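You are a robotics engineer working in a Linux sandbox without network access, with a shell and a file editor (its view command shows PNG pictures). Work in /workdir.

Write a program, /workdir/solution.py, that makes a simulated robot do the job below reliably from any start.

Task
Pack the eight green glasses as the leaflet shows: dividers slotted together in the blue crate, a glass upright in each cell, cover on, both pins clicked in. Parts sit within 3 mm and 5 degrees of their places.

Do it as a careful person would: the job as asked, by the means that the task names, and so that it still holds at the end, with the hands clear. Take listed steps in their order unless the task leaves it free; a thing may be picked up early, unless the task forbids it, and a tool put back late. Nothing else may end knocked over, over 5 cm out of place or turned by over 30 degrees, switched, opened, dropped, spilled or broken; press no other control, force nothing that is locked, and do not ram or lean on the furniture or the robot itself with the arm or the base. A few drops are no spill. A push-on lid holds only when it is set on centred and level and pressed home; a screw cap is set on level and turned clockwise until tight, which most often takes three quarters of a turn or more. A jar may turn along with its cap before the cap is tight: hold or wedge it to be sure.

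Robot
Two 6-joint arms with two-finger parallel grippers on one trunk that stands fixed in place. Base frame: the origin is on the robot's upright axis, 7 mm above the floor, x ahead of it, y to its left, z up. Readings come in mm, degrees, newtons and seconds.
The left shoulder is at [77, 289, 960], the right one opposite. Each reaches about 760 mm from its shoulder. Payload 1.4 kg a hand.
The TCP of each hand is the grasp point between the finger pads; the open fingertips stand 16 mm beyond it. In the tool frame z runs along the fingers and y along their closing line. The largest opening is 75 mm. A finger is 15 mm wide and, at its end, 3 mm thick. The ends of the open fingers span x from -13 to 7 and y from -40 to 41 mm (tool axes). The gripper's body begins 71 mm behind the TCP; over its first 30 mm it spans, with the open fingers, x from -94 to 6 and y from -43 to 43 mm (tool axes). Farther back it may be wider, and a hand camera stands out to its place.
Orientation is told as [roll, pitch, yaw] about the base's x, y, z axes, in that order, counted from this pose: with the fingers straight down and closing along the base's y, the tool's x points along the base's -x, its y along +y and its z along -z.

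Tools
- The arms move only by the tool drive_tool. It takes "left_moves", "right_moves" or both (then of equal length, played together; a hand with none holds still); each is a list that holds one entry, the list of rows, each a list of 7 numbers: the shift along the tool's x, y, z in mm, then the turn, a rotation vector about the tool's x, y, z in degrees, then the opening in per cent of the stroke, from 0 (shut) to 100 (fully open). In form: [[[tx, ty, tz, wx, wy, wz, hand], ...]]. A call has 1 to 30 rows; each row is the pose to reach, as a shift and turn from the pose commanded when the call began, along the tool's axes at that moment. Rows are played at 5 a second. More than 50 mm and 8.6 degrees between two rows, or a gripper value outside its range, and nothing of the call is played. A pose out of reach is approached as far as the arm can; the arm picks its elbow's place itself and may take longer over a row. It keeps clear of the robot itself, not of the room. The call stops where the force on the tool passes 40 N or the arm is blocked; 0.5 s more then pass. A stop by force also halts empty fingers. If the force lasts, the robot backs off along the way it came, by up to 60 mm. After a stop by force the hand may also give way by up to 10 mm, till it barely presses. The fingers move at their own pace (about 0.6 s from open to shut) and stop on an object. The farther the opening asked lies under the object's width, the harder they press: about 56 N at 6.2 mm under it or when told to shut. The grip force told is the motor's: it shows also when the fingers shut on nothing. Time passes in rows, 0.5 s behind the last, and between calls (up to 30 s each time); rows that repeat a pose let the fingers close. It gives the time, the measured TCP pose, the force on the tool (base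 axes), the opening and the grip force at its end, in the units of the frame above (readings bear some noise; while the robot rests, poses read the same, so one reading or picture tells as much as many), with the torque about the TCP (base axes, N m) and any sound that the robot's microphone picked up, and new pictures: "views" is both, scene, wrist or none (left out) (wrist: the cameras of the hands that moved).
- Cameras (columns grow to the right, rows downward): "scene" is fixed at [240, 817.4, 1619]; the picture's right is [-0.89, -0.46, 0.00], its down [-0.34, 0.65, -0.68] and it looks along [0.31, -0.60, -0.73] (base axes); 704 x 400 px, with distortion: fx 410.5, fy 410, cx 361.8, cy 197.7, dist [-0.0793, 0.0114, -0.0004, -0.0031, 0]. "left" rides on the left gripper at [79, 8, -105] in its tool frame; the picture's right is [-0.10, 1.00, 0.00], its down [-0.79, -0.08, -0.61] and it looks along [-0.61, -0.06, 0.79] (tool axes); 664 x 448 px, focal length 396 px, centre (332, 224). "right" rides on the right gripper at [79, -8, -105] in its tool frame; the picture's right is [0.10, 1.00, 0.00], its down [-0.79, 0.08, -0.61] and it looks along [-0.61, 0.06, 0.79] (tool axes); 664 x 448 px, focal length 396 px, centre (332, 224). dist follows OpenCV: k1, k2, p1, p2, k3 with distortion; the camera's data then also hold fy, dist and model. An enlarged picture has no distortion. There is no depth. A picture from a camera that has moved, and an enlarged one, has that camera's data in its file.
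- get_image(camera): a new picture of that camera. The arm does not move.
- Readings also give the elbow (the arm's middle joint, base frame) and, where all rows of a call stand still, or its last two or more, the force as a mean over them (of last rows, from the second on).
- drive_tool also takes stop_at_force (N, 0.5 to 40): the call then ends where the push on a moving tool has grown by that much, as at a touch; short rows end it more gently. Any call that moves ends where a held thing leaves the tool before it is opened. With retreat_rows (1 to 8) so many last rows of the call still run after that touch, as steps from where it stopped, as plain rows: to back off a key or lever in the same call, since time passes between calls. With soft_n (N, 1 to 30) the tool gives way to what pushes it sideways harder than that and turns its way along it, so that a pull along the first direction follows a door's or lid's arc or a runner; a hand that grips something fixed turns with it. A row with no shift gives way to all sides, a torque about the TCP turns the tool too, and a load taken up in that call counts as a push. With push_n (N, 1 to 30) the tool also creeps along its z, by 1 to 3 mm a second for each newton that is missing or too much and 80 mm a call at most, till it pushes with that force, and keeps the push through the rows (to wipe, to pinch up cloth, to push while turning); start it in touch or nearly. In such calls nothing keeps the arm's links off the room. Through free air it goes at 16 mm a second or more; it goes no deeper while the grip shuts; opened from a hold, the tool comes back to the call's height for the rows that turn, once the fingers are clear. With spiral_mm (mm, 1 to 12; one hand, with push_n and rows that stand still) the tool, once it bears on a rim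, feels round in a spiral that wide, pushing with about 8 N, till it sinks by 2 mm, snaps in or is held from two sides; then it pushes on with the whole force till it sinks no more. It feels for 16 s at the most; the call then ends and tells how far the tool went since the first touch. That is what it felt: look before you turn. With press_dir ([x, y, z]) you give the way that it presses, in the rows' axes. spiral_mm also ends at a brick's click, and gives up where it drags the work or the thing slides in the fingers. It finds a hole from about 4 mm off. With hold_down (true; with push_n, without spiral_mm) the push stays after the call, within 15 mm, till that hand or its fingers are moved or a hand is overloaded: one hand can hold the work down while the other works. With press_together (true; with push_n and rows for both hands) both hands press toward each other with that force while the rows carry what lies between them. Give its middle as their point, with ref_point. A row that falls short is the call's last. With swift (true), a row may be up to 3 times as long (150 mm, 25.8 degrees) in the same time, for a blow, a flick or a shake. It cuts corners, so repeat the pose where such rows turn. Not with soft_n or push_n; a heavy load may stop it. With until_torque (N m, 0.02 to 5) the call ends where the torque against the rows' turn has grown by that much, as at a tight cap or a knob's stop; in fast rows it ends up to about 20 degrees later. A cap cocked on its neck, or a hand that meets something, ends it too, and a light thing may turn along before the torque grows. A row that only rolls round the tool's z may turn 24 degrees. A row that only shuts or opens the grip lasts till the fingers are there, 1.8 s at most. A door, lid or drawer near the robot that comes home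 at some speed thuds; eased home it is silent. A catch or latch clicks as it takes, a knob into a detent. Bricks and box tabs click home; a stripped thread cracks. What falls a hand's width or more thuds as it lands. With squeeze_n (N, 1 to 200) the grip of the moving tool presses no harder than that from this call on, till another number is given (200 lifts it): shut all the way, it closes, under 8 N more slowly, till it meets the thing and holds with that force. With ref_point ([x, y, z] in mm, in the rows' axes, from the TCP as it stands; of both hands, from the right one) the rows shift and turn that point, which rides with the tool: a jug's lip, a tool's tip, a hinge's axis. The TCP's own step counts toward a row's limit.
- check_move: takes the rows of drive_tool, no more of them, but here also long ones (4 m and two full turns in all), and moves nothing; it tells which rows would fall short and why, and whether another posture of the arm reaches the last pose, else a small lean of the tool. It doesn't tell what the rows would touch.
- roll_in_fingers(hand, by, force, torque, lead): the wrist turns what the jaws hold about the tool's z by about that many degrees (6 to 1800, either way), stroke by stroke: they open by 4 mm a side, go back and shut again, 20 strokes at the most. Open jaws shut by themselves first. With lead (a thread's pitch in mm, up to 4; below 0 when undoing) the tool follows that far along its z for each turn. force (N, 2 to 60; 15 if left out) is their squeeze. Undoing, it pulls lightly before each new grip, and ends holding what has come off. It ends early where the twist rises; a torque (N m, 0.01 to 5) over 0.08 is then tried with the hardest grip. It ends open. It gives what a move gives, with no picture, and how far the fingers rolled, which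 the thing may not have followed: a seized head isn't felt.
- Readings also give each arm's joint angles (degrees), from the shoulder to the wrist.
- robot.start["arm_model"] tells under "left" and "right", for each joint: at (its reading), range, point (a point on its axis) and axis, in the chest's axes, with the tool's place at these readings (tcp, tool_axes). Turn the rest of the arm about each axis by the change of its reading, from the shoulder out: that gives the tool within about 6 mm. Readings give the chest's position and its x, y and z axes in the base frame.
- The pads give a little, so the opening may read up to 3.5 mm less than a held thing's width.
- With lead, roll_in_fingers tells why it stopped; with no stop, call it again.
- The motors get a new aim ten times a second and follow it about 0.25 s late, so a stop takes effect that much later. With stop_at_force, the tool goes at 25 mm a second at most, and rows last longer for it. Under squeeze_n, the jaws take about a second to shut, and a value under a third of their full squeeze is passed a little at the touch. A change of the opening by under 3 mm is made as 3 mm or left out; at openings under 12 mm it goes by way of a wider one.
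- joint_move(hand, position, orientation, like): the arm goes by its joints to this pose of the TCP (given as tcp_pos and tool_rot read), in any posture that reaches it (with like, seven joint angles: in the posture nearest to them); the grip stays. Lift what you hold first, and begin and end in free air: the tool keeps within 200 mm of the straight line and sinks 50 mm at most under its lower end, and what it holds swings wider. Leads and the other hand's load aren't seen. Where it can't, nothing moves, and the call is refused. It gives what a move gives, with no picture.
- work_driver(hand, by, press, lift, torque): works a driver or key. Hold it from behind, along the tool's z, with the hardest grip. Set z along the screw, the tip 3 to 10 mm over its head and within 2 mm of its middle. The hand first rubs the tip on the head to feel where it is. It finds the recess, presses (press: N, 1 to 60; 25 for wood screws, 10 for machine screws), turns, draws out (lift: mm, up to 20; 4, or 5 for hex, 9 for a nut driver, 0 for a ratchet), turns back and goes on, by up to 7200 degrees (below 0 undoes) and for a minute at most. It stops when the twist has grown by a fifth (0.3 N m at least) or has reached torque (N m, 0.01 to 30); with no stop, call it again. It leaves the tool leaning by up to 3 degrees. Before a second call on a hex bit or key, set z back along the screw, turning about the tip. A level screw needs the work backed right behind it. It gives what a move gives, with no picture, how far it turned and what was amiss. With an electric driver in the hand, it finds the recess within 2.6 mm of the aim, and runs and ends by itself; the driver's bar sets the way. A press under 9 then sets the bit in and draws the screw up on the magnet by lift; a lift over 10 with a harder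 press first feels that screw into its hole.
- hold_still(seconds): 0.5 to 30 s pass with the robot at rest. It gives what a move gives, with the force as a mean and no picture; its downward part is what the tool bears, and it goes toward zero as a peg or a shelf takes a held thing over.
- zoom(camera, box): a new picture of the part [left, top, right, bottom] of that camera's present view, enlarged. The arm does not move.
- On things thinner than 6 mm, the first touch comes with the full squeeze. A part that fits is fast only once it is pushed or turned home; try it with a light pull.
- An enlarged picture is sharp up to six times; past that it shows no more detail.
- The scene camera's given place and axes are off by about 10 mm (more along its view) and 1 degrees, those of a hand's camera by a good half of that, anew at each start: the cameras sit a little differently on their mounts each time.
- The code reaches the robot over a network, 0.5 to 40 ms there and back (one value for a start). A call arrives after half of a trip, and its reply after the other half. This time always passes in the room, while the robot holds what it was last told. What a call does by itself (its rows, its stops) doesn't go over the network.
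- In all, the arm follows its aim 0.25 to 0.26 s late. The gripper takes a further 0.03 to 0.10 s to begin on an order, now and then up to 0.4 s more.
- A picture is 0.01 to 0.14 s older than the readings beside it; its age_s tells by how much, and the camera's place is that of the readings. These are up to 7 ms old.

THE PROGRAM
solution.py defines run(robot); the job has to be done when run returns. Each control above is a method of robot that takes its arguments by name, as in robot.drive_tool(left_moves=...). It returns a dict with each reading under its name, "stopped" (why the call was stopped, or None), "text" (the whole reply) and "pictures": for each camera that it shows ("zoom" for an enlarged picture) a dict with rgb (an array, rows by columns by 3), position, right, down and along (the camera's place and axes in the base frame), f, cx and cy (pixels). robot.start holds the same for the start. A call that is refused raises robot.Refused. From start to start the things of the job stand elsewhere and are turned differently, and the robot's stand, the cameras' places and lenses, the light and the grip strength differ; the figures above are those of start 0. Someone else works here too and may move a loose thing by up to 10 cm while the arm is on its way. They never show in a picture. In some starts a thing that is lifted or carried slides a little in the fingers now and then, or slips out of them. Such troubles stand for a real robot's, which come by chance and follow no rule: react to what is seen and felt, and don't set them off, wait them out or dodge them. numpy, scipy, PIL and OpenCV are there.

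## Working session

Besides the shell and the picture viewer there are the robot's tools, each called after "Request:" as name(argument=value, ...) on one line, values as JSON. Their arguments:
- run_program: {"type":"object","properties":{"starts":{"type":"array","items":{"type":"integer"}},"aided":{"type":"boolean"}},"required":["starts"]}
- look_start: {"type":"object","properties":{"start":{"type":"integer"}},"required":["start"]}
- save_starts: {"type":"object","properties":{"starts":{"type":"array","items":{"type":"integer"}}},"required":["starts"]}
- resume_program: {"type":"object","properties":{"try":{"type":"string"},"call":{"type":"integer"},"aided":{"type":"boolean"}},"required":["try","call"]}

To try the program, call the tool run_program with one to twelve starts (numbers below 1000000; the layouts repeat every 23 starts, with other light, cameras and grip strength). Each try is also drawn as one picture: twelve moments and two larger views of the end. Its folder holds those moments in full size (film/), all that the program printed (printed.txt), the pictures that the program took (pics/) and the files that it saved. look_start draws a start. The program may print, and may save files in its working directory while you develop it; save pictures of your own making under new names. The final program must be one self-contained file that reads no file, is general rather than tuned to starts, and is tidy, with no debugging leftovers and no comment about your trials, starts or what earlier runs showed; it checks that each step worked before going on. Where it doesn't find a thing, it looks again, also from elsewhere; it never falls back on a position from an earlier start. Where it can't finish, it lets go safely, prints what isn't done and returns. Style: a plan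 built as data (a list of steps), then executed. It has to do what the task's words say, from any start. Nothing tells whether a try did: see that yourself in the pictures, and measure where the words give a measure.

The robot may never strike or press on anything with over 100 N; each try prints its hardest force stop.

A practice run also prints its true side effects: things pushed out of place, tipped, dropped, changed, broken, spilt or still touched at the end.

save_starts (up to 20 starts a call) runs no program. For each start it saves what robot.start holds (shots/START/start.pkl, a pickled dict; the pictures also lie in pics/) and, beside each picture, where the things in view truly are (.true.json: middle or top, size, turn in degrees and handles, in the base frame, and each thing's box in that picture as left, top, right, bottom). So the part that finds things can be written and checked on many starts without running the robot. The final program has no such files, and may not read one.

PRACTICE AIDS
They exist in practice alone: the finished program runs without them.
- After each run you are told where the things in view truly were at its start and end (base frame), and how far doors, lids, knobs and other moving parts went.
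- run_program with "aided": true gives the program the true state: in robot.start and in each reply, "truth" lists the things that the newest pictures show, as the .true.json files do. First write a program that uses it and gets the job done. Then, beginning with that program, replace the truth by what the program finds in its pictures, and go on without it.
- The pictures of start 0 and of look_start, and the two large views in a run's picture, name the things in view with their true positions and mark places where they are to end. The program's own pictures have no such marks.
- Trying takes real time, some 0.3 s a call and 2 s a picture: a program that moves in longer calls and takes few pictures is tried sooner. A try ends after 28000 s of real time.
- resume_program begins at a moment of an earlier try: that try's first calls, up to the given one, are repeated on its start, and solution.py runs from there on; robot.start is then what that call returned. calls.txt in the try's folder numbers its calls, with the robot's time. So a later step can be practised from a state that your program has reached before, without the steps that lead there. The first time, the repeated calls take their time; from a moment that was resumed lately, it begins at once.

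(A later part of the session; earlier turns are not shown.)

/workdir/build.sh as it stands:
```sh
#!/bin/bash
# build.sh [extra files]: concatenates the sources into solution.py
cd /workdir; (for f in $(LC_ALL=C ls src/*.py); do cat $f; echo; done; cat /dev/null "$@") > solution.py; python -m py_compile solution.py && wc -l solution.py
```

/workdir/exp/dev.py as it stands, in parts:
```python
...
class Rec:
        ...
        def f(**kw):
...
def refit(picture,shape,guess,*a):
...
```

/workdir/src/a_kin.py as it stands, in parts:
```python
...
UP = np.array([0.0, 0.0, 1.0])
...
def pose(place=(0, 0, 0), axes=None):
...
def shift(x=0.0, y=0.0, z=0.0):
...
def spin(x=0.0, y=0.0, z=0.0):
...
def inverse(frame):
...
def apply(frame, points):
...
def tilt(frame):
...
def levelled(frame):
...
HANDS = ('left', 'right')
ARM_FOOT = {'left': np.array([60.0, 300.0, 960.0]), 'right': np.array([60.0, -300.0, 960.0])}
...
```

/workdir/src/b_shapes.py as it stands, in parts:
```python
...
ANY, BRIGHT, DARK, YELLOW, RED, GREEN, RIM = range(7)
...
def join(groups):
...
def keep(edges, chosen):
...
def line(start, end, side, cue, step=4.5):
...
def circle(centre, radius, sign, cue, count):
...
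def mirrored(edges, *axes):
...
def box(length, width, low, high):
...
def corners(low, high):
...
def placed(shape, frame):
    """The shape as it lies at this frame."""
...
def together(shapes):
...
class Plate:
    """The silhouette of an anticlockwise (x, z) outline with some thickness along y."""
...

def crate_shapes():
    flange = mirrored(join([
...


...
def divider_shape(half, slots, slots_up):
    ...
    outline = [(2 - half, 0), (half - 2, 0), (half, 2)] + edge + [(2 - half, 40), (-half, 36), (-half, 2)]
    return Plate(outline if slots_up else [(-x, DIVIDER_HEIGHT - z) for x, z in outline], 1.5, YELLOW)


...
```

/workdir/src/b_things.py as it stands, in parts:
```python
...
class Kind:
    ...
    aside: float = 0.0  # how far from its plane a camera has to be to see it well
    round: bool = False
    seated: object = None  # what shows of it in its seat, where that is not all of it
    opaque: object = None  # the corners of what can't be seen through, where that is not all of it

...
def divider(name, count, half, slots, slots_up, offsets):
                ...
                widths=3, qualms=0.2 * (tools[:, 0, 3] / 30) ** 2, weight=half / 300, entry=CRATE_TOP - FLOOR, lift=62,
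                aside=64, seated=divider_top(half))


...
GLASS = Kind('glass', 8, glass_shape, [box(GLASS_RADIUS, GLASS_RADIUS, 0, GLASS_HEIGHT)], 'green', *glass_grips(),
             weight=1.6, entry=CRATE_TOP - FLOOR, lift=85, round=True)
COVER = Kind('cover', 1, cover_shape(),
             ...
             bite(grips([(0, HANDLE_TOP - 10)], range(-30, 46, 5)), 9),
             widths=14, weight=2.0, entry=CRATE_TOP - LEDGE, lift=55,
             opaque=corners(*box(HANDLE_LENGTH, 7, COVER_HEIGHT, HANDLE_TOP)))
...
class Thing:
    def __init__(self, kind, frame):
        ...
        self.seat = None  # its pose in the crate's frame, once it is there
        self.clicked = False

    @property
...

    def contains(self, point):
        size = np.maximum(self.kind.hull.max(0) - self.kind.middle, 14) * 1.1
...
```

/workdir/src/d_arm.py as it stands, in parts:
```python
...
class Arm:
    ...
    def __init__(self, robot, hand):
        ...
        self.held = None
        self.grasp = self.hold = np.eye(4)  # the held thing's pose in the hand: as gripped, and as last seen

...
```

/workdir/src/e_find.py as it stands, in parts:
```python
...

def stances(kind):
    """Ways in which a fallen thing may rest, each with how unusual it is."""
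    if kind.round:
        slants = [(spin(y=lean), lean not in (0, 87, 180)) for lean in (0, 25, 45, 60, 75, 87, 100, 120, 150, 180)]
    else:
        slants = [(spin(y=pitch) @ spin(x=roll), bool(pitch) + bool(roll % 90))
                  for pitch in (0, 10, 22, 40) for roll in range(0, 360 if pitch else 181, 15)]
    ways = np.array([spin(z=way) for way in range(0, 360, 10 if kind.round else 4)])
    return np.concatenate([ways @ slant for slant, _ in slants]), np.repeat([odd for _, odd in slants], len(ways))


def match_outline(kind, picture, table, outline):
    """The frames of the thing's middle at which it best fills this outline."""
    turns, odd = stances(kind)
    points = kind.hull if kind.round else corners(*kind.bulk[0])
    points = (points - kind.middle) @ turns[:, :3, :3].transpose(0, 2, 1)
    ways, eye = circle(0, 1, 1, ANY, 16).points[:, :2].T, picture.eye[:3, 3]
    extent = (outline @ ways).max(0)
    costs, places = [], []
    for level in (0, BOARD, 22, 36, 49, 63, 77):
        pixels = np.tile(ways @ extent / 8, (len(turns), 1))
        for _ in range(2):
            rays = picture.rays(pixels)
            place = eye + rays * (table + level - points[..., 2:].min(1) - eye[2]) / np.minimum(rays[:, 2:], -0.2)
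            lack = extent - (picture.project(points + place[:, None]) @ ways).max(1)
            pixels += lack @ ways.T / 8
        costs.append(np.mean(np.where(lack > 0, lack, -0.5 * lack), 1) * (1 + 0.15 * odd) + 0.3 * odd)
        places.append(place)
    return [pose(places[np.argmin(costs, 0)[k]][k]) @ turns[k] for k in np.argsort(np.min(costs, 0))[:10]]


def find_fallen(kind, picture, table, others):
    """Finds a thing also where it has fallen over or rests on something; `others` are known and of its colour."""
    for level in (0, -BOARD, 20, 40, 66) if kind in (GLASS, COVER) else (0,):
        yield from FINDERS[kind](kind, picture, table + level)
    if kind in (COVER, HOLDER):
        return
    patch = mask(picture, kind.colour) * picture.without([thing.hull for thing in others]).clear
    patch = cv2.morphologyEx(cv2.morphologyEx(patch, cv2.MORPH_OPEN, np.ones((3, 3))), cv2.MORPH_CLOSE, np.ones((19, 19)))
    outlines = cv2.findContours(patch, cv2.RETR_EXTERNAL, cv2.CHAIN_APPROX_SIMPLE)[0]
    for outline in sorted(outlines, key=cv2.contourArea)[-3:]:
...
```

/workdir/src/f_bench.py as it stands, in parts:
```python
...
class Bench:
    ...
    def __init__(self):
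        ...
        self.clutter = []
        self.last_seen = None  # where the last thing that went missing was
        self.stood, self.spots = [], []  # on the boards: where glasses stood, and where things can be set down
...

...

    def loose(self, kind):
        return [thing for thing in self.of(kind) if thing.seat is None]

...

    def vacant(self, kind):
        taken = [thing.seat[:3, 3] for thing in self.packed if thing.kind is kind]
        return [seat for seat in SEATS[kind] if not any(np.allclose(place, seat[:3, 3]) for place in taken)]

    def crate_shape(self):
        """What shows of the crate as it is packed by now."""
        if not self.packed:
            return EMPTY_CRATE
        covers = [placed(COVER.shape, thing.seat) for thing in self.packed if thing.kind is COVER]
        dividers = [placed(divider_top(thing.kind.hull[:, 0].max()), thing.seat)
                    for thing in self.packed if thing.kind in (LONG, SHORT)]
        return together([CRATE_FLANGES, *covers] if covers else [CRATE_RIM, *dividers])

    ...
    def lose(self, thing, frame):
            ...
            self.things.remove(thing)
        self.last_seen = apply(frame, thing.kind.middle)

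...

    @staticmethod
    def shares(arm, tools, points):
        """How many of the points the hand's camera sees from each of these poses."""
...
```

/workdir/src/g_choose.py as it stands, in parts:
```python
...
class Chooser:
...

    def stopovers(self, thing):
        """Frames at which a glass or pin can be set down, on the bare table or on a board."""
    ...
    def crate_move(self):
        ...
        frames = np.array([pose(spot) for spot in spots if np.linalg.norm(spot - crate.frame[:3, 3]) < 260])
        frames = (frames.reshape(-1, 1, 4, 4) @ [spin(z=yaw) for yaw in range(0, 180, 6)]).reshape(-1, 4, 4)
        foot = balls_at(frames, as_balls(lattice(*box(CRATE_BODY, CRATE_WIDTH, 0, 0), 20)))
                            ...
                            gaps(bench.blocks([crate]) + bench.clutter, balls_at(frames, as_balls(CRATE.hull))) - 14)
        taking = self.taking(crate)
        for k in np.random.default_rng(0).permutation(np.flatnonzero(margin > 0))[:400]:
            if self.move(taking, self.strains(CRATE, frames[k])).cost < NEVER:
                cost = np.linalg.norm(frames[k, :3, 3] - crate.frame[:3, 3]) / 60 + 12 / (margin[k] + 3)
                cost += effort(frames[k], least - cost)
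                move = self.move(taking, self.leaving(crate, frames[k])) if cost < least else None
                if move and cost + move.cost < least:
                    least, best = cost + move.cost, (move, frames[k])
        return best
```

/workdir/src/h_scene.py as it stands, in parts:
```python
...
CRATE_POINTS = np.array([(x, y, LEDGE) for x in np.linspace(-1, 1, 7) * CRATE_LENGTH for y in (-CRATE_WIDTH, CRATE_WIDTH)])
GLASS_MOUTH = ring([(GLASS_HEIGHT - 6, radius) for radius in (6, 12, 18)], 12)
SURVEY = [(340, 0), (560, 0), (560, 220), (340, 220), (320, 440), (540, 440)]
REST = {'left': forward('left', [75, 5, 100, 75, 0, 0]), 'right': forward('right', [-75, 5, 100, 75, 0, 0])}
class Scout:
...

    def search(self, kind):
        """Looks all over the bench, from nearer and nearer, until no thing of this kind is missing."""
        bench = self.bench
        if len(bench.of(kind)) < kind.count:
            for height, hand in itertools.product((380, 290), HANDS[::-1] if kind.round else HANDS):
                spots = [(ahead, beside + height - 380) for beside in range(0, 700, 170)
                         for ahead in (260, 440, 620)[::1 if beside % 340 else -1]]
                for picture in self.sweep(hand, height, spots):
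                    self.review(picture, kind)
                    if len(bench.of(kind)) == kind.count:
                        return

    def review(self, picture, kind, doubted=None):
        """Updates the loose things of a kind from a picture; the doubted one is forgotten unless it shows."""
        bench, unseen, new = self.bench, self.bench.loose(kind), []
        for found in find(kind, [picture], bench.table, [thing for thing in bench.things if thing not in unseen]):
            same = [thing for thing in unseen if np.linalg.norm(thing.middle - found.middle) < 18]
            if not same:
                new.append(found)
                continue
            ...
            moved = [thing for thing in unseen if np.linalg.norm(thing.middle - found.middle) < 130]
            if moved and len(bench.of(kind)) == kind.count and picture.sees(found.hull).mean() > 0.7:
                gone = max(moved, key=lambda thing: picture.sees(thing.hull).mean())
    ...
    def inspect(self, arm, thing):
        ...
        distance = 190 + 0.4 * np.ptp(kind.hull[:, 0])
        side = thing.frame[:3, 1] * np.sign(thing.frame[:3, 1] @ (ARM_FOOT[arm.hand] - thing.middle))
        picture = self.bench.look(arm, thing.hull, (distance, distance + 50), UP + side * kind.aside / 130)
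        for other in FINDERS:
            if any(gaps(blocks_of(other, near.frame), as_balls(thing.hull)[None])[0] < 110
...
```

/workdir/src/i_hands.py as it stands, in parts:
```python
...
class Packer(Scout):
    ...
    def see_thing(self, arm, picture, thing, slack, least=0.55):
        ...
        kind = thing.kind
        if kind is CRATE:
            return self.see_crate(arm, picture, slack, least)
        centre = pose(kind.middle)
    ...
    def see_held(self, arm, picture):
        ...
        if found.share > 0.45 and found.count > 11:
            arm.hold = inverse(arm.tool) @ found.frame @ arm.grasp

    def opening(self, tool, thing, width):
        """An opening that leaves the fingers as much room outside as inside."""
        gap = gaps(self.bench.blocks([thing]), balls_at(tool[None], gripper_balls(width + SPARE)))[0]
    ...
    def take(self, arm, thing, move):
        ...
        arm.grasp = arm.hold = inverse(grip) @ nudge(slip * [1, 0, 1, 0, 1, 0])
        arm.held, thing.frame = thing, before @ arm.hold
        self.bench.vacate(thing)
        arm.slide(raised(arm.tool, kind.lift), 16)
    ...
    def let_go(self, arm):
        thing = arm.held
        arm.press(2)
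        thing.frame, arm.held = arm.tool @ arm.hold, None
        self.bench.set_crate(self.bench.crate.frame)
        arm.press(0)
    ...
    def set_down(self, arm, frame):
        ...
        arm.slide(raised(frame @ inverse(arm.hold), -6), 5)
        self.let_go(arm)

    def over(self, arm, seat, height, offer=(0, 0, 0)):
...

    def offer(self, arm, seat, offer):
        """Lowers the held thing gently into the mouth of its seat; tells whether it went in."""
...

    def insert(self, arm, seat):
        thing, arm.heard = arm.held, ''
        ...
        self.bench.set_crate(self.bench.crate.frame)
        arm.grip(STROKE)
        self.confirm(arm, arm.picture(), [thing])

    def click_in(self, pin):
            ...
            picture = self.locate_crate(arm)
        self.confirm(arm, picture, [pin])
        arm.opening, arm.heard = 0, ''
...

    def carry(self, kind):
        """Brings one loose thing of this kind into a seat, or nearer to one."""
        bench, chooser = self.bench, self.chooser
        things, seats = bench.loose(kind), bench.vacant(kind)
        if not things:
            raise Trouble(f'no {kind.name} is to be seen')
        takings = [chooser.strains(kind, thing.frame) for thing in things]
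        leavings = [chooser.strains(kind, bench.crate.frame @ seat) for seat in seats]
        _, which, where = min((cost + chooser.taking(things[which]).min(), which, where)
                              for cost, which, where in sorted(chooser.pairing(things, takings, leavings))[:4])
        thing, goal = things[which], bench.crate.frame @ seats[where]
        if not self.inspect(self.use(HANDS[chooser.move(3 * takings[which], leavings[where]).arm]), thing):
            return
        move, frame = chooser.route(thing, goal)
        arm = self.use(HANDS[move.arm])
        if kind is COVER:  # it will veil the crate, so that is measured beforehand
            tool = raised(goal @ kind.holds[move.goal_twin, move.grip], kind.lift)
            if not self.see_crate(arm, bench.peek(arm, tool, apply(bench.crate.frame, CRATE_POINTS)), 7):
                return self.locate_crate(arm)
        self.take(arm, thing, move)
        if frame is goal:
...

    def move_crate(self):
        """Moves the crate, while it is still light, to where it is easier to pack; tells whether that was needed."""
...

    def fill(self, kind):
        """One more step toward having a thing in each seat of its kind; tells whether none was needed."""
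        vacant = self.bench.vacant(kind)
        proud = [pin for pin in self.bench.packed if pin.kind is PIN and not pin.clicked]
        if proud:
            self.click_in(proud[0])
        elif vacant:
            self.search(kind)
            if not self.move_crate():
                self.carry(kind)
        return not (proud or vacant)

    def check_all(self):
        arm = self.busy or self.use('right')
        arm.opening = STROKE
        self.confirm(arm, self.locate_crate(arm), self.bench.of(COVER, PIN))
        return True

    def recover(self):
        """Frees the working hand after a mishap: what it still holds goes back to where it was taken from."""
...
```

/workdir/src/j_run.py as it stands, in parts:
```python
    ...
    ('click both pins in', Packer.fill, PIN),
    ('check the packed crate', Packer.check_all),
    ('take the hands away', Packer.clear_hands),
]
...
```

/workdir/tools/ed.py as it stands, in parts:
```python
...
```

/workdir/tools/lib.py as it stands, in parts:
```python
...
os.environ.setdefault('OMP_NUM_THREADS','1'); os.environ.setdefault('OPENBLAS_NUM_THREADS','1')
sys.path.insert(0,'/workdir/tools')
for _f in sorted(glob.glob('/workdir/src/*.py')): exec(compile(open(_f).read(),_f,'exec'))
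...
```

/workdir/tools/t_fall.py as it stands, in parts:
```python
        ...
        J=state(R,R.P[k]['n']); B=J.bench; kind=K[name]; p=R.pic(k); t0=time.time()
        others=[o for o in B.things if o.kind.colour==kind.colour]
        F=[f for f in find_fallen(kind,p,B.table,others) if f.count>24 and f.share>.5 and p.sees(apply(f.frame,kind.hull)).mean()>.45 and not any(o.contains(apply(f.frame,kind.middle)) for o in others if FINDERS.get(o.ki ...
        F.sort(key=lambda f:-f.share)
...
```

```bash
cd /workdir && cat > tools/q.py <<'E'
from lib import *
import re
np.set_printoptions(precision=1)
for run in sorted(glob.glob('runs/02[03]_*')+glob.glob('runs/019_*')):
    R=Run(run); L=open(R.run+'/out.txt').read().split('\n'); on=False; c=0
    for i,l in enumerate(L):
        on=on or 'CARRY pin' in l
        m=re.search(r'\[(\d+) \d+s p(\d+)\] locate_crate',l)
        if m and on and c<3:
            c+=1; n,k=int(m[1]),int(m[2]); J=state(R,n); B=J.bench; p=R.pic(k); cov=B.of(COVER)[0]
            j=refit(p,B.crate_shape(),B.crate.frame,10,np.array([1,1,1,.2,.2,.3])*5)
            a=refit(p,CRATE_FLANGES,j.frame,4,(3,3,3,1,1,1))
            b=refit(p,COVER.shape,j.frame@cov.seat,4,(3,3,3,2,2,1))
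            print(run[5:],k,'%.2f %.2f(%d) %.2f'%(j.share,a.share,a.count,b.share),difference(a.frame@cov.seat,b.frame),'tilts %.1f %.1f'%(tilt(a.frame),tilt(b.frame)),'z %.1f'%(b.frame[2,3]-B.table-LEDGE),np.sqrt(np.diag(a.spread)))
E
python3 tools/q.py;  python3 tools/v.py -c 2 1:148 7:162
```

```text
019_start12 155 0.93 0.88(22) 0.93 [-0.7 -0.5  0.4 -0.2  0.1  0.2] tilts 0.1 0.3 z 0.9 [0.8 1.7 2.2 0.9 0.8 0.7]
020_start1 149 1.00 1.00(29) 1.00 [ 0.6 -0.1 -0.2 -0.2 -0.   0.3] tilts 0.3 0.2 z -0.3 [0.5 0.4 0.5 0.5 0.5 0.1]
020_start8 150 0.92 0.95(54) 0.91 [ 0.1 -0.1  0.2 -0.6  0.5  0.3] tilts 0.6 1.1 z 0.1 [0.2 0.7 0.5 0.6 0.5 0.2]
020_start8 167 1.00 1.00(31) 1.00 [-0.9 -0.2 -0.1  0.3 -0.4  0. ] tilts 0.6 0.2 z 0.3 [0.5 0.4 0.5 0.6 0.5 0.1]
020_start8 168 1.00 1.00(28) 1.00 [-0.2  0.1 -0.1  0.2  0.1 -0. ] tilts 0.0 0.3 z 0.2 [0.6 0.6 0.9 0.5 0.8 0.2]
020_start9 146 0.85 0.96(55) 0.79 [-0.3 -0.5  0.2 -0.3  0.   0.2] tilts 0.3 0.5 z 0.3 [0.2 0.6 0.4 0.6 0.5 0.2]
020_start9 163 0.98 1.00(26) 0.99 [-0.6 -0.6 -0.2 -0.1 -0.3 -0. ] tilts 0.3 0.2 z -0.4 [0.5 0.4 0.6 0.6 0.5 0.1]
020_start9 164 1.00 1.00(26) 1.00 [-0.8 -0.5 -0.1 -0.2 -0.4 -0. ] tilts 0.5 0.2 z -0.1 [0.5 0.4 0.6 0.6 0.5 0.1]
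023_start1 148 0.85 0.89(48) 0.96 [ 1.8  0.6  5.3 -0.1  1.  -0.4] tilts 0.9 1.9 z 5.2 [0.4 0.3 0.3 0.4 0.5 0.1]
023_start6 177 0.87 0.97(57) 0.84 [ 0.4 -0.7  0.3 -0.5 -0.2 -0.1] tilts 0.5 0.9 z 0.8 [0.2 0.7 0.6 0.6 0.5 0.2]
023_start6 194 1.00 1.00(33) 1.00 [ 0.4  0.2 -0.2 -0.1 -0.4 -0.1] tilts 0.3 0.1 z -0.6 [0.3 0.5 0.6 0.7 0.3 0.1]
023_start6 195 1.00 1.00(33) 1.00 [ 0.4  0.2 -0.3 -0.1 -0.4 -0.1] tilts 0.2 0.1 z -0.6 [0.3 0.5 0.6 0.7 0.3 0.1]
023_start7 157 0.98 1.00(37) 0.98 [-0.5 -0.1 -0.1  0.2 -0.3  0.2] tilts 0.5 0.2 z -0.5 [0.3 0.4 0.5 0.7 0.3 0.1]
023_start7 160 0.98 1.00(36) 0.98 [-0.5  0.2 -0.1  0.  -0.3  0.1] tilts 0.4 0.2 z -0.3 [0.3 0.5 0.5 0.7 0.3 0.1]
023_start7 161 0.98 1.00(36) 0.98 [-0.4  0.2 -0.1  0.1 -0.3  0.1] tilts 0.4 0.2 z -0.2 [0.3 0.5 0.5 0.7 0.3 0.1]
```

View /workdir/view/a.png

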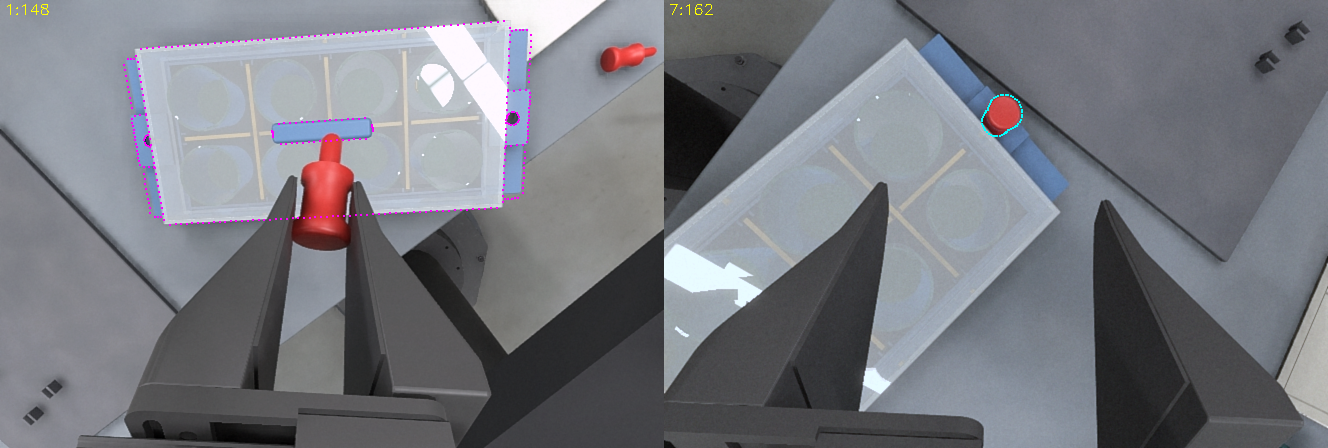

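```bash
cd /workdir && cat > tools/q.py <<'E'
from lib import *
import re
np.set_printoptions(precision=1)
def crease(half):
    e=mirrored(line((half,-.9,36),(half,.9,36),(-1,0,1),BRIGHT,.42),0)
    return lambda eye: keep(e,(e.points[:,0]*eye[0]>half**2)&(abs(eye[1])<25))
for run in sorted(glob.glob('runs/02[013]_*')):
    R=Run(run); out=[]; last=-9
    for k,who,e,f,g in R.D.get('fits',[]):
        if who=='see_held' and 'div' in R.P[k]['held']:
            kind=LONG if 'long' in R.P[k]['held'] else SHORT; p=R.pic(k); half=kind.hull[:,0].max()
            F=R.P[k]['tool']@R.P[min(k+1,len(R.P)-1)]['hold']
            s=seek_edges(p,crease(half),F,9)
            if k!=last+1: out.append('|'+kind.name[0])
            last=k
            out.append('h' if s is None else '-' if len(s[0])<3 else '%.0f'%np.median(misfit(p,F,*s[:3])[0]))
    print(run[5:],' '.join(out)[:150])
E
python3 tools/q.py
```

```text
020_start1 |l h h h |s 5 5 4 |s 6 5 5 |s h h h
020_start11 
020_start13 |l h h h |s 3 3 3 |s 5 4 4 |s 5 5 5
020_start16 |l h h h |s 5 5 4 |s 5 5 5 |s 4 4 4
020_start6 
020_start7 |l h h h |s 3 3 3 |s 5 4 4 |s 4 4 4
020_start8 |l h h h |s 4 4 4 |s 3 3 3 |s 4 4 4
020_start9 |l h h h |s 5 5 5 |s 6 5 5 |s 7 7 6
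021_start23 |l h h h h |s 4 4 4 |s 4 4 4 |s 5 5 5
021_start25 |l h
021_start28 |l h
021_start33 |l h h h h h h h h |s 3 4 8 3 |s 5 5 5 |s 6 6 5
021_start38 |l -4 3 5
021_start40 |l h h h |s 4 4 3 |s 5 5 4 |s 6 6 5
021_start41 |l h h h |s 3 3 3 |s 4 5 4 3 |s 5 3 4
021_start42 |l h h h |s 5 4 4 |s 4 4 4 |s 5 5 4
023_start1 |l h h h h |s 6 6 6 |s 5 4 5 |s 6 6 5
023_start15 |l - -0 - - - - |s h h h |s h h h h
023_start6 |l h h h |s 5 5 4 |s 4 4 4 |s 6 - - - - - - - h h h h 0 -1 -1 -1 3 -8 -3 -3 -4 h |s - - -
023_start7 |l h h h |s 4 3 4 |s 4 3 4 |s 6 5 5
```

```bash
cd /workdir && cat > tools/q.py <<'E'
from lib import *
np.set_printoptions(precision=1)
def crease(half,z):
    e=mirrored(line((half,-.9,z),(half,.9,z),(-1,0,1),BRIGHT,.42),0)
    return lambda eye: keep(e,(e.points[:,0]*eye[0]>half**2)&(abs(eye[1])<25))
A=[]
for run in sorted(glob.glob('runs/02[013]_*')):
    R=Run(run)
    for k,who,e,f,g in R.D.get('fits',[]):
        if who=='see_held' and 'short' in R.P[k]['held'] and not('023_start6' in run and k>68):
            p=R.pic(k); F=R.P[k]['tool']@R.P[min(k+1,len(R.P)-1)]['hold']
            S=[seek_edges(p,crease(*c),F,9) for c in ((58,38),(58,39),(58,40),(56,40))]
            if all(s is not None and len(s[0])>2 for s in S): A.append([180-tilt(R.P[k]['hold'])]+[np.median(misfit(p,F,*s[:3])[0]) for s in S])
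A=np.array(A)
for l in range(0,41,5):
    m=abs(A[:,0]-l)<2.5
    if m.any(): print(l,m.sum(),A[m,1:].mean(0),A[m,1:].std(0))
E
python3 tools/q.py; python3 tools/v.py -c 4 -s 0.6 6:62:250,60,420,300 15:65:250,60,420,300 15:50:200,0,470,380 7:47:200,0,470,380
```

```text
0 18 [ 0.5 -1.  -2.6 -2.4] [0.4 0.4 0.5 3.7]
5 4 [ 2.2  1.  -0.2 -2.1] [2.  2.  2.  3.6]
10 68 [ 0.2 -2.  -4.1 -0.4] [0.7 0.7 0.7 2.3]
15 14 [ 0.6 -1.9 -4.3 -2.8] [0.9 1.  1.1 4.3]
20 1 [ 0.3 -2.3 -5.2  0.2] [0. 0. 0. 0.]
```

View /workdir/view/a.png

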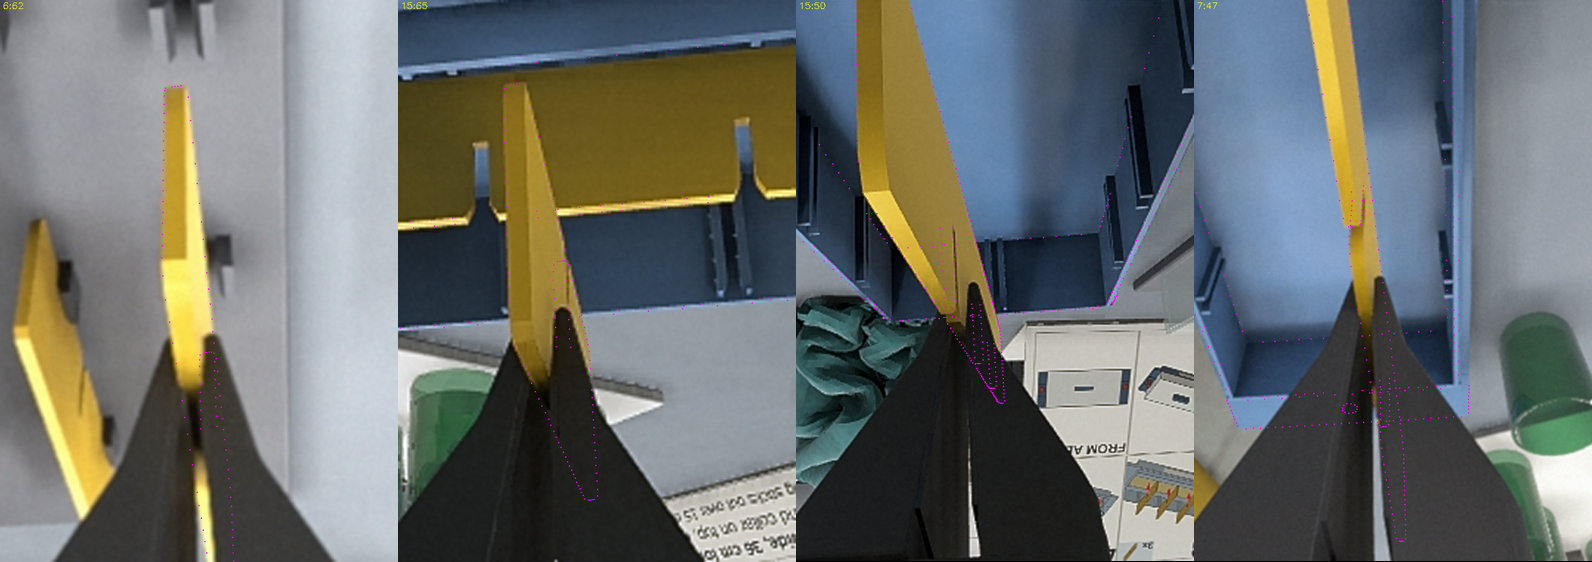

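```bash
cd /workdir && cp -r src /tmp/src_023 && cat > /tmp/e.py <<'E'
import sys; sys.path.insert(0,'/workdir/tools')
from ed import *
sub('b_shapes',"""    return Plate(outline if slots_up else [(-x, DIVIDER_HEIGHT - z) for x, z in outline], 1.5, YELLOW)
""","""    if slots_up:
        return Plate(outline, 1.5, YELLOW)
    creases = mirrored(line((half, -0.9, 38), (half, 0.9, 38), (-1, 0, 1), BRIGHT, 0.42), 0)
    return together([Plate([(-x, DIVIDER_HEIGHT - z) for x, z in outline], 1.5, YELLOW),
                     lambda eye: keep(creases, creases.points[:, 0] * eye[0] > half ** 2)])
""")
sub('b_things',"""    round: bool = False
""","""    play: tuple = (2.5, 2.5, 1, 0.7, 0.7, 0.7)  # how it can be shifted and turned in its seat
    round: bool = False
""")
sub('b_things',"aside=64, seated=divider_top(half))","aside=64, play=(0.3, 0.3, 6, 0.1, 3, 0.1), seated=divider_top(half))")
sub('b_things',"weight=1.6, entry=CRATE_TOP - FLOOR, lift=85, round=True)","""weight=1.6, entry=CRATE_TOP - FLOOR, lift=85, play=(4, 4, 0.2, 0.2, 0.2, 0.01), round=True,
             seated=lambda eye: GLASS_RIM)""")
sub('b_things',"widths=14, weight=2.0, entry=CRATE_TOP - LEDGE, lift=55,","widths=14, weight=2.0, entry=CRATE_TOP - LEDGE, lift=55, play=(3, 3, 3, 2, 2, 1),")
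sub('b_things',"""    def contains(self, point):""","""    def is_in(self, seat):
        return self.seat is not None and np.allclose(self.seat[:3, 3], seat[:3, 3])

    def contains(self, point):""")
between('f_bench',"    def vacant(self, kind):","    def crate_shape",'''    def vacant(self, kind):
        return [seat for seat in SEATS[kind] if not any(thing.is_in(seat) for thing in self.of(kind))]

    def strays(self, kind):
        """The things of this kind that are in or on the crate, but not properly in a seat."""
        return [thing for thing in self.of(kind) if not any(thing.is_in(seat) for seat in SEATS[kind])
                and (abs(apply(inverse(self.crate.frame), thing.middle)[:2]) < [CRATE_LENGTH, CRATE_WIDTH]).all()]

''')
sub('f_bench',"""        dividers = [placed(divider_top(thing.kind.hull[:, 0].max()), thing.seat)
                    for thing in self.packed if thing.kind in (LONG, SHORT)]""","""        dividers = [placed(thing.kind.seated, thing.seat) for thing in self.packed if thing.kind in (LONG, SHORT)]""")
sub('f_bench',"        self.last_seen = None  # where the last thing that went missing was","        self.fallen = {}  # for each kind, from where the last thing fell")
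sub('f_bench',"        self.last_seen = apply(frame, thing.kind.middle)","        self.fallen[thing.kind] = apply(frame, thing.kind.middle)")
sub('h_scene',"GLASS_MOUTH = ring([(GLASS_HEIGHT - 6, radius) for radius in (6, 12, 18)], 12)\n","")
between('h_scene',"    @staticmethod\n    def in_seat",None,'''    def seat_seen(self, picture, thing):
        """Where the picture shows a packed thing, in the crate's frame, or None."""
        kind, crate = thing.kind, self.bench.crate.frame
        jumps = [shift(z=height) for height in (5, 12, 20, 28) if not kind.round]
        found = refit(picture, kind.seated, thing.frame, 5, kind.play, jumps)
        if found.share < 0.5 or found.count < (22 if kind is GLASS else 10):
            return None
        if kind is COVER:
            crate = shift(z=self.bench.table - crate[2, 3]) @ levelled(crate)
            crate = refit(picture, CRATE_FLANGES, crate, 4, (2, 2, 1, 0.4, 0.4, 0.7)).frame
        return inverse(crate) @ found.frame

    def confirm(self, arm, thing, picture=None):
        """Makes sure that a thing is in its seat. If it sits amiss, that is noted; if it doesn't show, it is lost."""
        def looks():
            yield from [picture] if picture else []
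            for direction in (thing.best_side(ARM_FOOT[arm.hand]), UP + [0.3, 0, 0], UP - [0.3, 0, 0]):
                arm.opening = STROKE
                look = self.bench.look(arm, thing.hull, (250, 300), direction)
                yield look if self.see_crate(arm, look, 7) else self.locate_crate(arm)

        seen = next((seat for seat in (self.seat_seen(look, thing) for look in looks()) if seat is not None), None)
        if seen is None:
            self.bench.lose(thing, thing.frame)
            raise Trouble(f'the {thing.kind.name} does not show in its seat')
        miss = difference(thing.seat, seen)
        if thing.kind is not PIN and max(np.linalg.norm(miss[:3]), np.linalg.norm(miss[3:])) > thing.leeway:
            thing.seat, thing.frame = seen, self.bench.crate.frame @ seen
        thing.leeway += 0.25
''')
sub('b_things',"""        self.clicked = False
""","""        self.leeway = 2.2  # how far it may be seen off its seat before it is put in anew
        self.clicked = False
""")
sub('b_things',"""    def is_in(self, seat):""",'''    def best_side(self, place):
        """The direction from which it is best seen by an arm that stands at this place."""
        return UP + self.frame[:3, 1] * np.sign(self.frame[:3, 1] @ (place - self.middle)) * self.kind.aside / 120

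    def is_in(self, seat):''')
between('h_scene',"        side = thing.frame[:3, 1] * np.sign","        for other in FINDERS","""        picture = self.bench.look(arm, thing.hull, (distance, distance + 50), thing.best_side(ARM_FOOT[arm.hand]))
""")
sub('i_hands',"        if kind is CRATE:\n            return self.see_crate","        if kind is CRATE or thing.seat is not None:\n            return self.see_crate")
sub('i_hands',"""            arm.hold = inverse(arm.tool) @ found.frame @ arm.grasp
""","""            arm.hold = inverse(arm.tool) @ found.frame @ arm.grasp
            if found.share > 0.85:
                arm.grasp = arm.hold
""")
sub('d_arm',"as gripped, and as last seen","as last seen well, and as last seen")
sub('i_hands',"""        arm.held, thing.frame = thing, before @ arm.hold
""","""        arm.held, thing.frame, thing.seat = thing, before @ arm.hold, None
        for part in self.bench.packed if kind is CRATE else ():
            part.seat = kind.twins[move.twin] @ part.seat
""")
sub('i_hands',"""        arm.press(2)
        thing.frame, arm.held""","""        thing.frame, arm.held""")
sub('i_hands',"""-6), 5)
        self.let_go(arm)""","""-6), 5)
        arm.press(2)
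        self.let_go(arm)""")
between('i_hands',"    def offer(self","    def insert",'''    def align(self, arm, seat, height, offer, within):
        """Sees the held thing and the crate in one picture, and brings the thing to that height over its seat."""
        picture = arm.picture()
        self.see_held(arm, picture)
        if arm.held.kind is not COVER:
            self.see_crate(arm, picture, 2)
        arm.settle(self.over(arm, seat, height, offer), within)

    def offer(self, arm, seat, offer):
        """Lowers the held thing gently into the mouth of its seat; tells whether it went in."""
        kind = arm.held.kind
        arm.slide(self.over(arm, seat, kind.entry + 6))
        self.align(arm, seat, kind.entry + 4, offer, 0.8)
        for height in (kind.entry - 14, 10) if kind.entry > 20 else ():
            arm.slide(self.over(arm, seat, height, offer), 7)
            if self.height(arm, seat) > height + 8:
                return False
        if kind is GLASS:  # nothing guides it to the middle of its cell
            self.align(arm, seat, 0.3, (0, 0, 0), 0.5)
        else:
            arm.slide(self.over(arm, seat, -3, offer), 7)
            arm.press(4)
        return self.height(arm, seat) < {PIN: 11, COVER: 3}.get(kind, 7)

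''')
sub('i_hands',"""        arm.grip(STROKE)
        self.confirm(arm, arm.picture(), [thing])""","""        self.confirm(arm, thing)""")
sub('i_hands',"self.confirm(arm, picture, [pin])","self.confirm(arm, pin, picture)")
between('i_hands',"    def carry(self","    def move_crate",'''    def carry(self, kind):
        """Brings one thing of this kind into a seat, or nearer to one."""
        bench = self.bench
        thing, seat, hand = self.chooser.next_of(kind)
        if thing.seat is None and not self.inspect(self.use(HANDS[hand]), thing):
            return
        goal = bench.crate.frame @ seat
        move, frame = self.chooser.route(thing, goal)
        arm = self.use(HANDS[move.arm])
        if kind is COVER:  # it will veil the crate, so that is measured beforehand
            tool = raised(goal @ kind.holds[move.goal_twin, move.grip], kind.lift)
            if not self.see_crate(arm, bench.peek(arm, tool, apply(bench.crate.frame, CRATE_POINTS)), 7):
                return self.locate_crate(arm)
        self.take(arm, thing, move)
        if frame is goal:
            self.insert(arm, seat @ kind.twins[move.goal_twin])
        else:
            self.set_down(arm, frame @ kind.twins[move.goal_twin])

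''')
between('i_hands',"    def fill(self","    def recover",'''    def fill(self, kind):
        """One more step toward having a thing in each seat of its kind; tells whether all are seen to be there."""
        bench = self.bench
        proud = [pin for pin in bench.packed if pin.kind is PIN and not pin.clicked]
        if proud:
            self.click_in(proud[0])
        elif bench.vacant(kind):
            self.search(kind)
            if not self.move_crate():
                self.carry(kind)
        else:
            picture = self.locate_crate(self.busy)
            for thing in bench.of(kind):
                self.confirm(self.busy, thing, None if kind.aside else picture)
            return not bench.vacant(kind)
        return False

''')
sub('j_run',"    ('check the packed crate', Packer.check_all),\n","")
sub('g_choose',"    def stopovers(self, thing):",'''    def next_of(self, kind):
        """The thing of this kind to be packed next, its seat and the likely arm."""
        bench, seats = self.bench, self.bench.vacant(kind)
        leavings = [self.strains(kind, bench.crate.frame @ seat) for seat in seats]
        if not (bench.strays(kind) or bench.loose(kind)):
            raise Trouble(f'no {kind.name} is to be seen')
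        for things in (bench.strays(kind) or bench.loose(kind), bench.of(kind)):  # if need be, a packed one moves over
            takings = [self.strains(kind, thing.frame) for thing in things]
            cost, which, where = min((cost + self.taking(things[which]).min(), which, where)
                                     for cost, which, where in sorted(self.pairing(things, takings, leavings))[:4])
            if cost < NEVER or kind is not SHORT:
                break
        return things[which], seats[where], self.move(3 * takings[which], leavings[where]).arm

    def stopovers(self, thing):''')
sub('g_choose',"[spin(z=yaw) for yaw in range(0, 180, 6)]).reshape(-1, 4, 4)","[spin(z=yaw) for yaw in range(0, 360, 6)]).reshape(-1, 4, 4)")
between('g_choose',"        taking = self.taking(crate)",None,'''        taking = self.taking(crate)
        for k in np.random.default_rng(0).permutation(np.flatnonzero(margin > 0))[:700]:
            if (taking + self.strains(CRATE, frames[k])).min() < NEVER:
                cost = np.linalg.norm(frames[k, :3, 3] - crate.frame[:3, 3]) / 60 + 12 / (margin[k] + 3)
                cost += effort(frames[k], least - cost)
                costs = cost + taking + (self.leaving(crate, frames[k]) if cost < least else 0)
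                if costs.min() < least:
                    arm, twin, grip = np.unravel_index(costs.argmin(), costs.shape)
                    least, best = costs.min(), (Move(costs.min(), arm, twin, grip, twin), frames[k])
        return best
''')
E
python3 /tmp/e.py && ./build.sh exp/dev.py
```

```text
2265 solution.py
```

```bash
cd /workdir && cat > /tmp/e.py <<'E'
import sys; sys.path.insert(0,'/workdir/tools')
from ed import *
sub('b_things',"play=(0.3, 0.3, 6, 0.1, 3, 0.1)","play=(0.3, 0.6, 3, 0.1, 2, 0.4)")
sub('i_hands',"""        else:
            picture = self.locate_crate(self.busy)
            for thing in bench.of(kind):
                self.confirm(self.busy, thing, None if kind.aside else picture)
            return not bench.vacant(kind)""","""        else:
            picture = self.locate_crate(self.busy)
            for thing in bench.of(kind) if kind.round else ():
                self.confirm(self.busy, thing, picture)
            return not bench.vacant(kind)""")
between('e_find',"def stances(kind):",None,'''def stances(kind):
    """Ways in which a fallen thing may rest, by slant and heading, and how unusual each slant is."""
    if kind.round:
        slants = [(spin(y=lean), lean not in (0, 87, 180)) for lean in (0, 25, 45, 60, 75, 87, 100, 120, 150, 180)]
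    else:
        slants = [(spin(y=pitch) @ spin(x=roll), bool(pitch) + bool(roll % 90))
                  for pitch in (0, 10, 22, 40) for roll in range(0, 360 if pitch else 181, 15)]
    ways = np.array([spin(z=way) for way in range(0, 360, 10 if kind.round else 4)])
    return np.array([ways @ slant for slant, _ in slants]), np.array([[odd] for _, odd in slants])


def match_outline(kind, picture, table, outline):
    """The frames of the thing's middle at which it best fills this outline."""
    turns, odd = stances(kind)
    points = kind.hull if kind.round else corners(*kind.bulk[0])
    points = (points - kind.middle) @ turns[..., :3, :3].swapaxes(2, 3)
    ways, eye = circle(0, 1, 1, ANY, 16).points[:, :2].T, picture.eye[:3, 3]
    extent = (outline @ ways).max(0)
    costs, places = [], []
    for level in (0, BOARD, 22, 36, 49, 63, 77):
        pixels = np.tile(ways @ extent / 8, turns.shape[:2] + (1,))
        for _ in range(2):
            rays = picture.rays(pixels)
            place = eye + rays * (table + level - points[..., 2:].min(2) - eye[2]) / np.minimum(rays[..., 2:], -0.2)
            lack = extent - (picture.project(points + place[:, :, None]) @ ways).max(2)
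            pixels += lack @ ways.T / 8
        costs.append(np.mean(np.where(lack > 0, lack, -0.5 * lack), -1) * (1 + 0.15 * odd) + 0.3 * odd)
        places.append(place)
    levels, costs = np.argmin(costs, 0), np.min(costs, 0)
    picks = [(slant, costs[slant].argmin() - back) for slant in np.argsort(costs.min(1))[:8]
             for back in (0, turns.shape[1] // 2)]
    return [pose(places[levels[pick]][pick]) @ turns[pick] for pick in picks]


def find_fallen(kind, picture, table):
    """Finds a thing also where it has fallen over or rests on something."""
    for level in (0, -BOARD, 20, 40, 66) if kind in (GLASS, COVER) else (0,):
        yield from FINDERS[kind](kind, picture, table + level)
    patch = cv2.morphologyEx(mask(picture, kind.colour) * picture.clear, cv2.MORPH_OPEN, np.ones((3, 3)))
    outlines, _ = cv2.findContours(cv2.morphologyEx(patch, cv2.MORPH_CLOSE, np.ones((19, 19))),
                                   cv2.RETR_EXTERNAL, cv2.CHAIN_APPROX_SIMPLE)
    for outline in sorted(outlines, key=cv2.contourArea)[-4:]:
        if cv2.contourArea(outline) > 400 and kind is not COVER:
            found = best_fit((refit(picture, kind.centred(guess), guess, 5, (5, 5, 5, 5, 5, 5))
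                              for guess in match_outline(kind, picture, table, outline[:, 0])), 0.97)
            yield found._replace(frame=found.frame @ pose(-kind.middle), share=found.share - 0.08)


def find(kind, pictures, table, known=(), finder=None):
    """The things of this kind that the pictures show besides the known ones, the surest first."""
    scored = []
    for picture in pictures:
        for found in (finder or FINDERS[kind])(kind, picture, table):
            seen = picture.sees(apply(found.frame, kind.hull)).mean()
            if found.share > 0.55 and found.count > 24 and seen > 0.45:
                scored.append((found.share + 0.5 * seen, found.frame))
    things = [thing for thing in known if FINDERS.get(thing.kind) is FINDERS[kind]]
    for _, frame in sorted(scored, key=lambda pair: -pair[0]):
        thing = Thing(kind, frame)
        if not any(other.contains(thing.middle) for other in things):
            things.append(thing)
    return [thing for thing in things if thing not in known]
''')
between('h_scene',"    def search(self, kind):","    def review",'''    def search(self, kind):
        """Looks where a thing fell, then all over the bench from nearer and nearer, till none of its kind is missing."""
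        def looks():
            if kind in bench.fallen:
                points = lattice(*box(90, 90, 0, 0), 45) + [*bench.fallen[kind][:2], bench.table + 30]
                arm = self.use(HANDS[bench.fallen[kind][1] < 0])
                arm.opening = STROKE
                yield from (bench.look(arm, points, (330, 380), UP + side) for side in SIDES)
            for height, hand in itertools.product((380, 290), HANDS[::-1] if kind.round else HANDS):
                yield from self.sweep(hand, height, [(ahead, beside + height - 380) for beside in range(0, 700, 170)
                                                     for ahead in (260, 440, 620)[::1 if beside % 340 else -1]])

        bench = self.bench
        for picture in looks() if bench.missing(kind) else ():
            self.review(picture, kind)
            if not bench.missing(kind):
                break

''')
sub('h_scene',"HANDS[bench.fallen[kind][1] < 0]","'left' if bench.fallen[kind][1] > 0 else 'right'")
sub('h_scene',"if moved and len(bench.of(kind)) == kind.count and","if moved and not bench.missing(kind) and")
sub('h_scene',"""            if len(bench.of(kind)) < kind.count:
                bench.things.append(found)
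""","""            if bench.missing(kind):
                bench.things.append(found)
        if kind in bench.fallen and bench.missing(kind):
            rest = picture.without([thing.hull for thing in bench.things if FINDERS.get(thing.kind) is FINDERS[kind]])
            bench.things += find(kind, [rest], bench.table, bench.things, find_fallen)[:1]
""")
sub('h_scene',"SURVEY = [","SIDES = np.array([(0, 0, 0), (-0.35, 0, 0), (0.2, 0.3, 0), (0.2, -0.3, 0)])\nSURVEY = [")
sub('h_scene',"""            for direction in (thing.best_side(ARM_FOOT[arm.hand]), UP + [0.3, 0, 0], UP - [0.3, 0, 0]):
                arm.opening = STROKE
                look = self.bench.look(arm, thing.hull, (250, 300), direction)""","""            for side in SIDES:
                arm.opening = STROKE
                look = self.bench.look(arm, thing.hull, (250, 300), thing.best_side(ARM_FOOT[arm.hand]) + side)""")
sub('f_bench',"    def loose(self, kind):","""    def missing(self, kind):
        return kind.count - len(self.of(kind))

    def loose(self, kind):""")
sub('/workdir/tools/t_fall.py',"find_fallen(kind,p,B.table,others)","find_fallen(kind,p,B.table)")
sub('/workdir/tools/t_fall.py',"others=[o for o in B.things if o.kind.colour==kind.colour]","others=[o for o in B.things if FINDERS.get(o.kind) is FINDERS[kind]]; p=p.without([o.hull for o in others])")
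E
python3 /tmp/e.py && ./build.sh exp/dev.py && python3 tools/t_fall.py 022 | cut -c1-110 | head -90
```

```text
2279 solution.py
022_start25 long divider z 49 tilt 90
   45 0.5s 
   46 0.3s 0.83 [-5,5,2] t90
   47 0.3s 0.81 [-5,5,3] t91
   48 0.3s 0.64 [-6,6,1] t89
022_start25 short divider z 71 tilt 1
   53 0.3s 
   54 0.3s 
   55 0.3s 
   56 0.3s 
022_start25 short divider z -0 tilt 90
   61 0.5s 0.89 [-4,5,2] t90 | 0.61 [-27,110,39] t91
   62 0.5s 0.92 [-5,6,1] t90
   63 0.5s 0.92 [-4,5,2] t88
   64 0.6s 
022_start25 short divider z 3 tilt 90
   69 0.6s 
   70 0.6s 0.58 [0,89,56] t81
   71 0.7s 
   72 0.5s 0.60 [106,92,61] t94 | 0.55 [135,133,27] t2
022_start25 cover z 40 tilt 2
   78 0.3s 
   79 0.7s 0.90 [-5,6,1] t2 | 0.90 [-5,6,1] t2
   80 0.7s 0.91 [-6,6,1] t2 | 0.50 [-5,6,0] t5
   81 0.2s 
022_start25 glass z 40 tilt 0
   86 0.8s 0.99 [-7,3,1] t0 | 0.99 [-8,4,3] t0 | 0.98 [-7,3,0] t0
   87 0.8s 1.00 [-8,2,0] t0 | 1.00 [-8,2,0] t0 | 0.92 [-8,2,0] t0
   88 0.8s 0.94 [-5,3,-1] t1 | 0.88 [-7,4,2] t0 | 0.55 [4,-6,9] t145
   89 0.9s 0.76 [-4,5,-3] t1
022_start25 glass z 26 tilt 80
   94 1.1s 0.95 [5,-143,11] t0 | 0.93 [5,-144,8] t0 | 0.86 [5,-143,11] t0
   95 1.1s 0.74 [-7,1,1] t79
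   96 1.1s 0.94 [6,-144,11] t1 | 0.81 [6,-143,12] t1 | 0.75 [-3,1,-1] t108
   97 0.8s 0.84 [-5,3,1] t80
022_start25 pin z 17 tilt 87
   102 0.1s 1.00 [-4,4,-6] t87 | 0.92 [-3,4,-8] t87
   103 0.2s 0.90 [-5,5,-3] t88 | 0.89 [-5,5,-5] t92
   104 0.1s 0.98 [-2,3,-3] t86 | 0.90 [-2,2,-3] t86
   105 0.1s 0.97 [-3,4,-3] t88 | 0.90 [-3,5,-4] t89
022_start40 glass z 76 tilt 0
   80 0.6s 
   81 0.8s 0.72 [2,7,3] t179
   82 0.7s 
   83 0.8s 0.65 [3,12,-6] t170
022_start40 glass z 40 tilt 0
   94 0.6s 0.61 [6,-8,1] t25
   95 0.5s 0.92 [0,3,1] t1
   96 0.7s 0.95 [1,3,0] t0 | 0.89 [-1,4,2] t0
   97 0.7s 0.89 [3,8,-5] t1
022_start40 glass z 21 tilt 87
   111 1.4s 0.83 [0,4,0] t90 | 0.83 [93,-138,15] t1 | 0.83 [93,-138,15] t1
   112 1.3s 0.65 [0,4,11] t143
   113 0.9s 0.82 [0,6,0] t86 | 0.54 [-48,72,26] t155
   114 1.3s 0.83 [91,-139,19] t1 | 0.81 [92,-138,18] t1 | 0.59 [-69,87,24] t44
022_start40 glass z 40 tilt 0
   126 0.9s 0.95 [-1,4,6] t0 | 0.93 [2,5,-2] t0 | 0.93 [2,5,-2] t0
   127 1.1s 1.00 [1,6,-1] t0 | 0.92 [1,6,0] t0 | 0.92 [151,-18,-17] t89
   128 0.9s 0.75 [152,-18,-18] t88 | 0.71 [5,4,-5] t2
   129 1.2s 1.00 [1,5,0] t0 | 0.94 [0,3,2] t1 | 0.90 [148,-20,-13] t91
022_start40 pin z 9 tilt 87
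   134 0.1s 0.97 [2,2,0] t86 | 0.89 [2,2,-3] t86
   135 0.2s 0.56 [6,2,20] t179
   136 0.2s 
   137 0.0s 
022_start40 cover z 39 tilt 0
   143 0.4s 
   144 0.6s 1.00 [-3,5,1] t0 | 1.00 [-3,5,1] t0 | 1.00 [-3,5,1] t0
   145 1.0s 1.00 [-2,6,2] t0 | 1.00 [-2,6,2] t0 | 1.00 [-2,6,2] t0
   146 0.3s 
```

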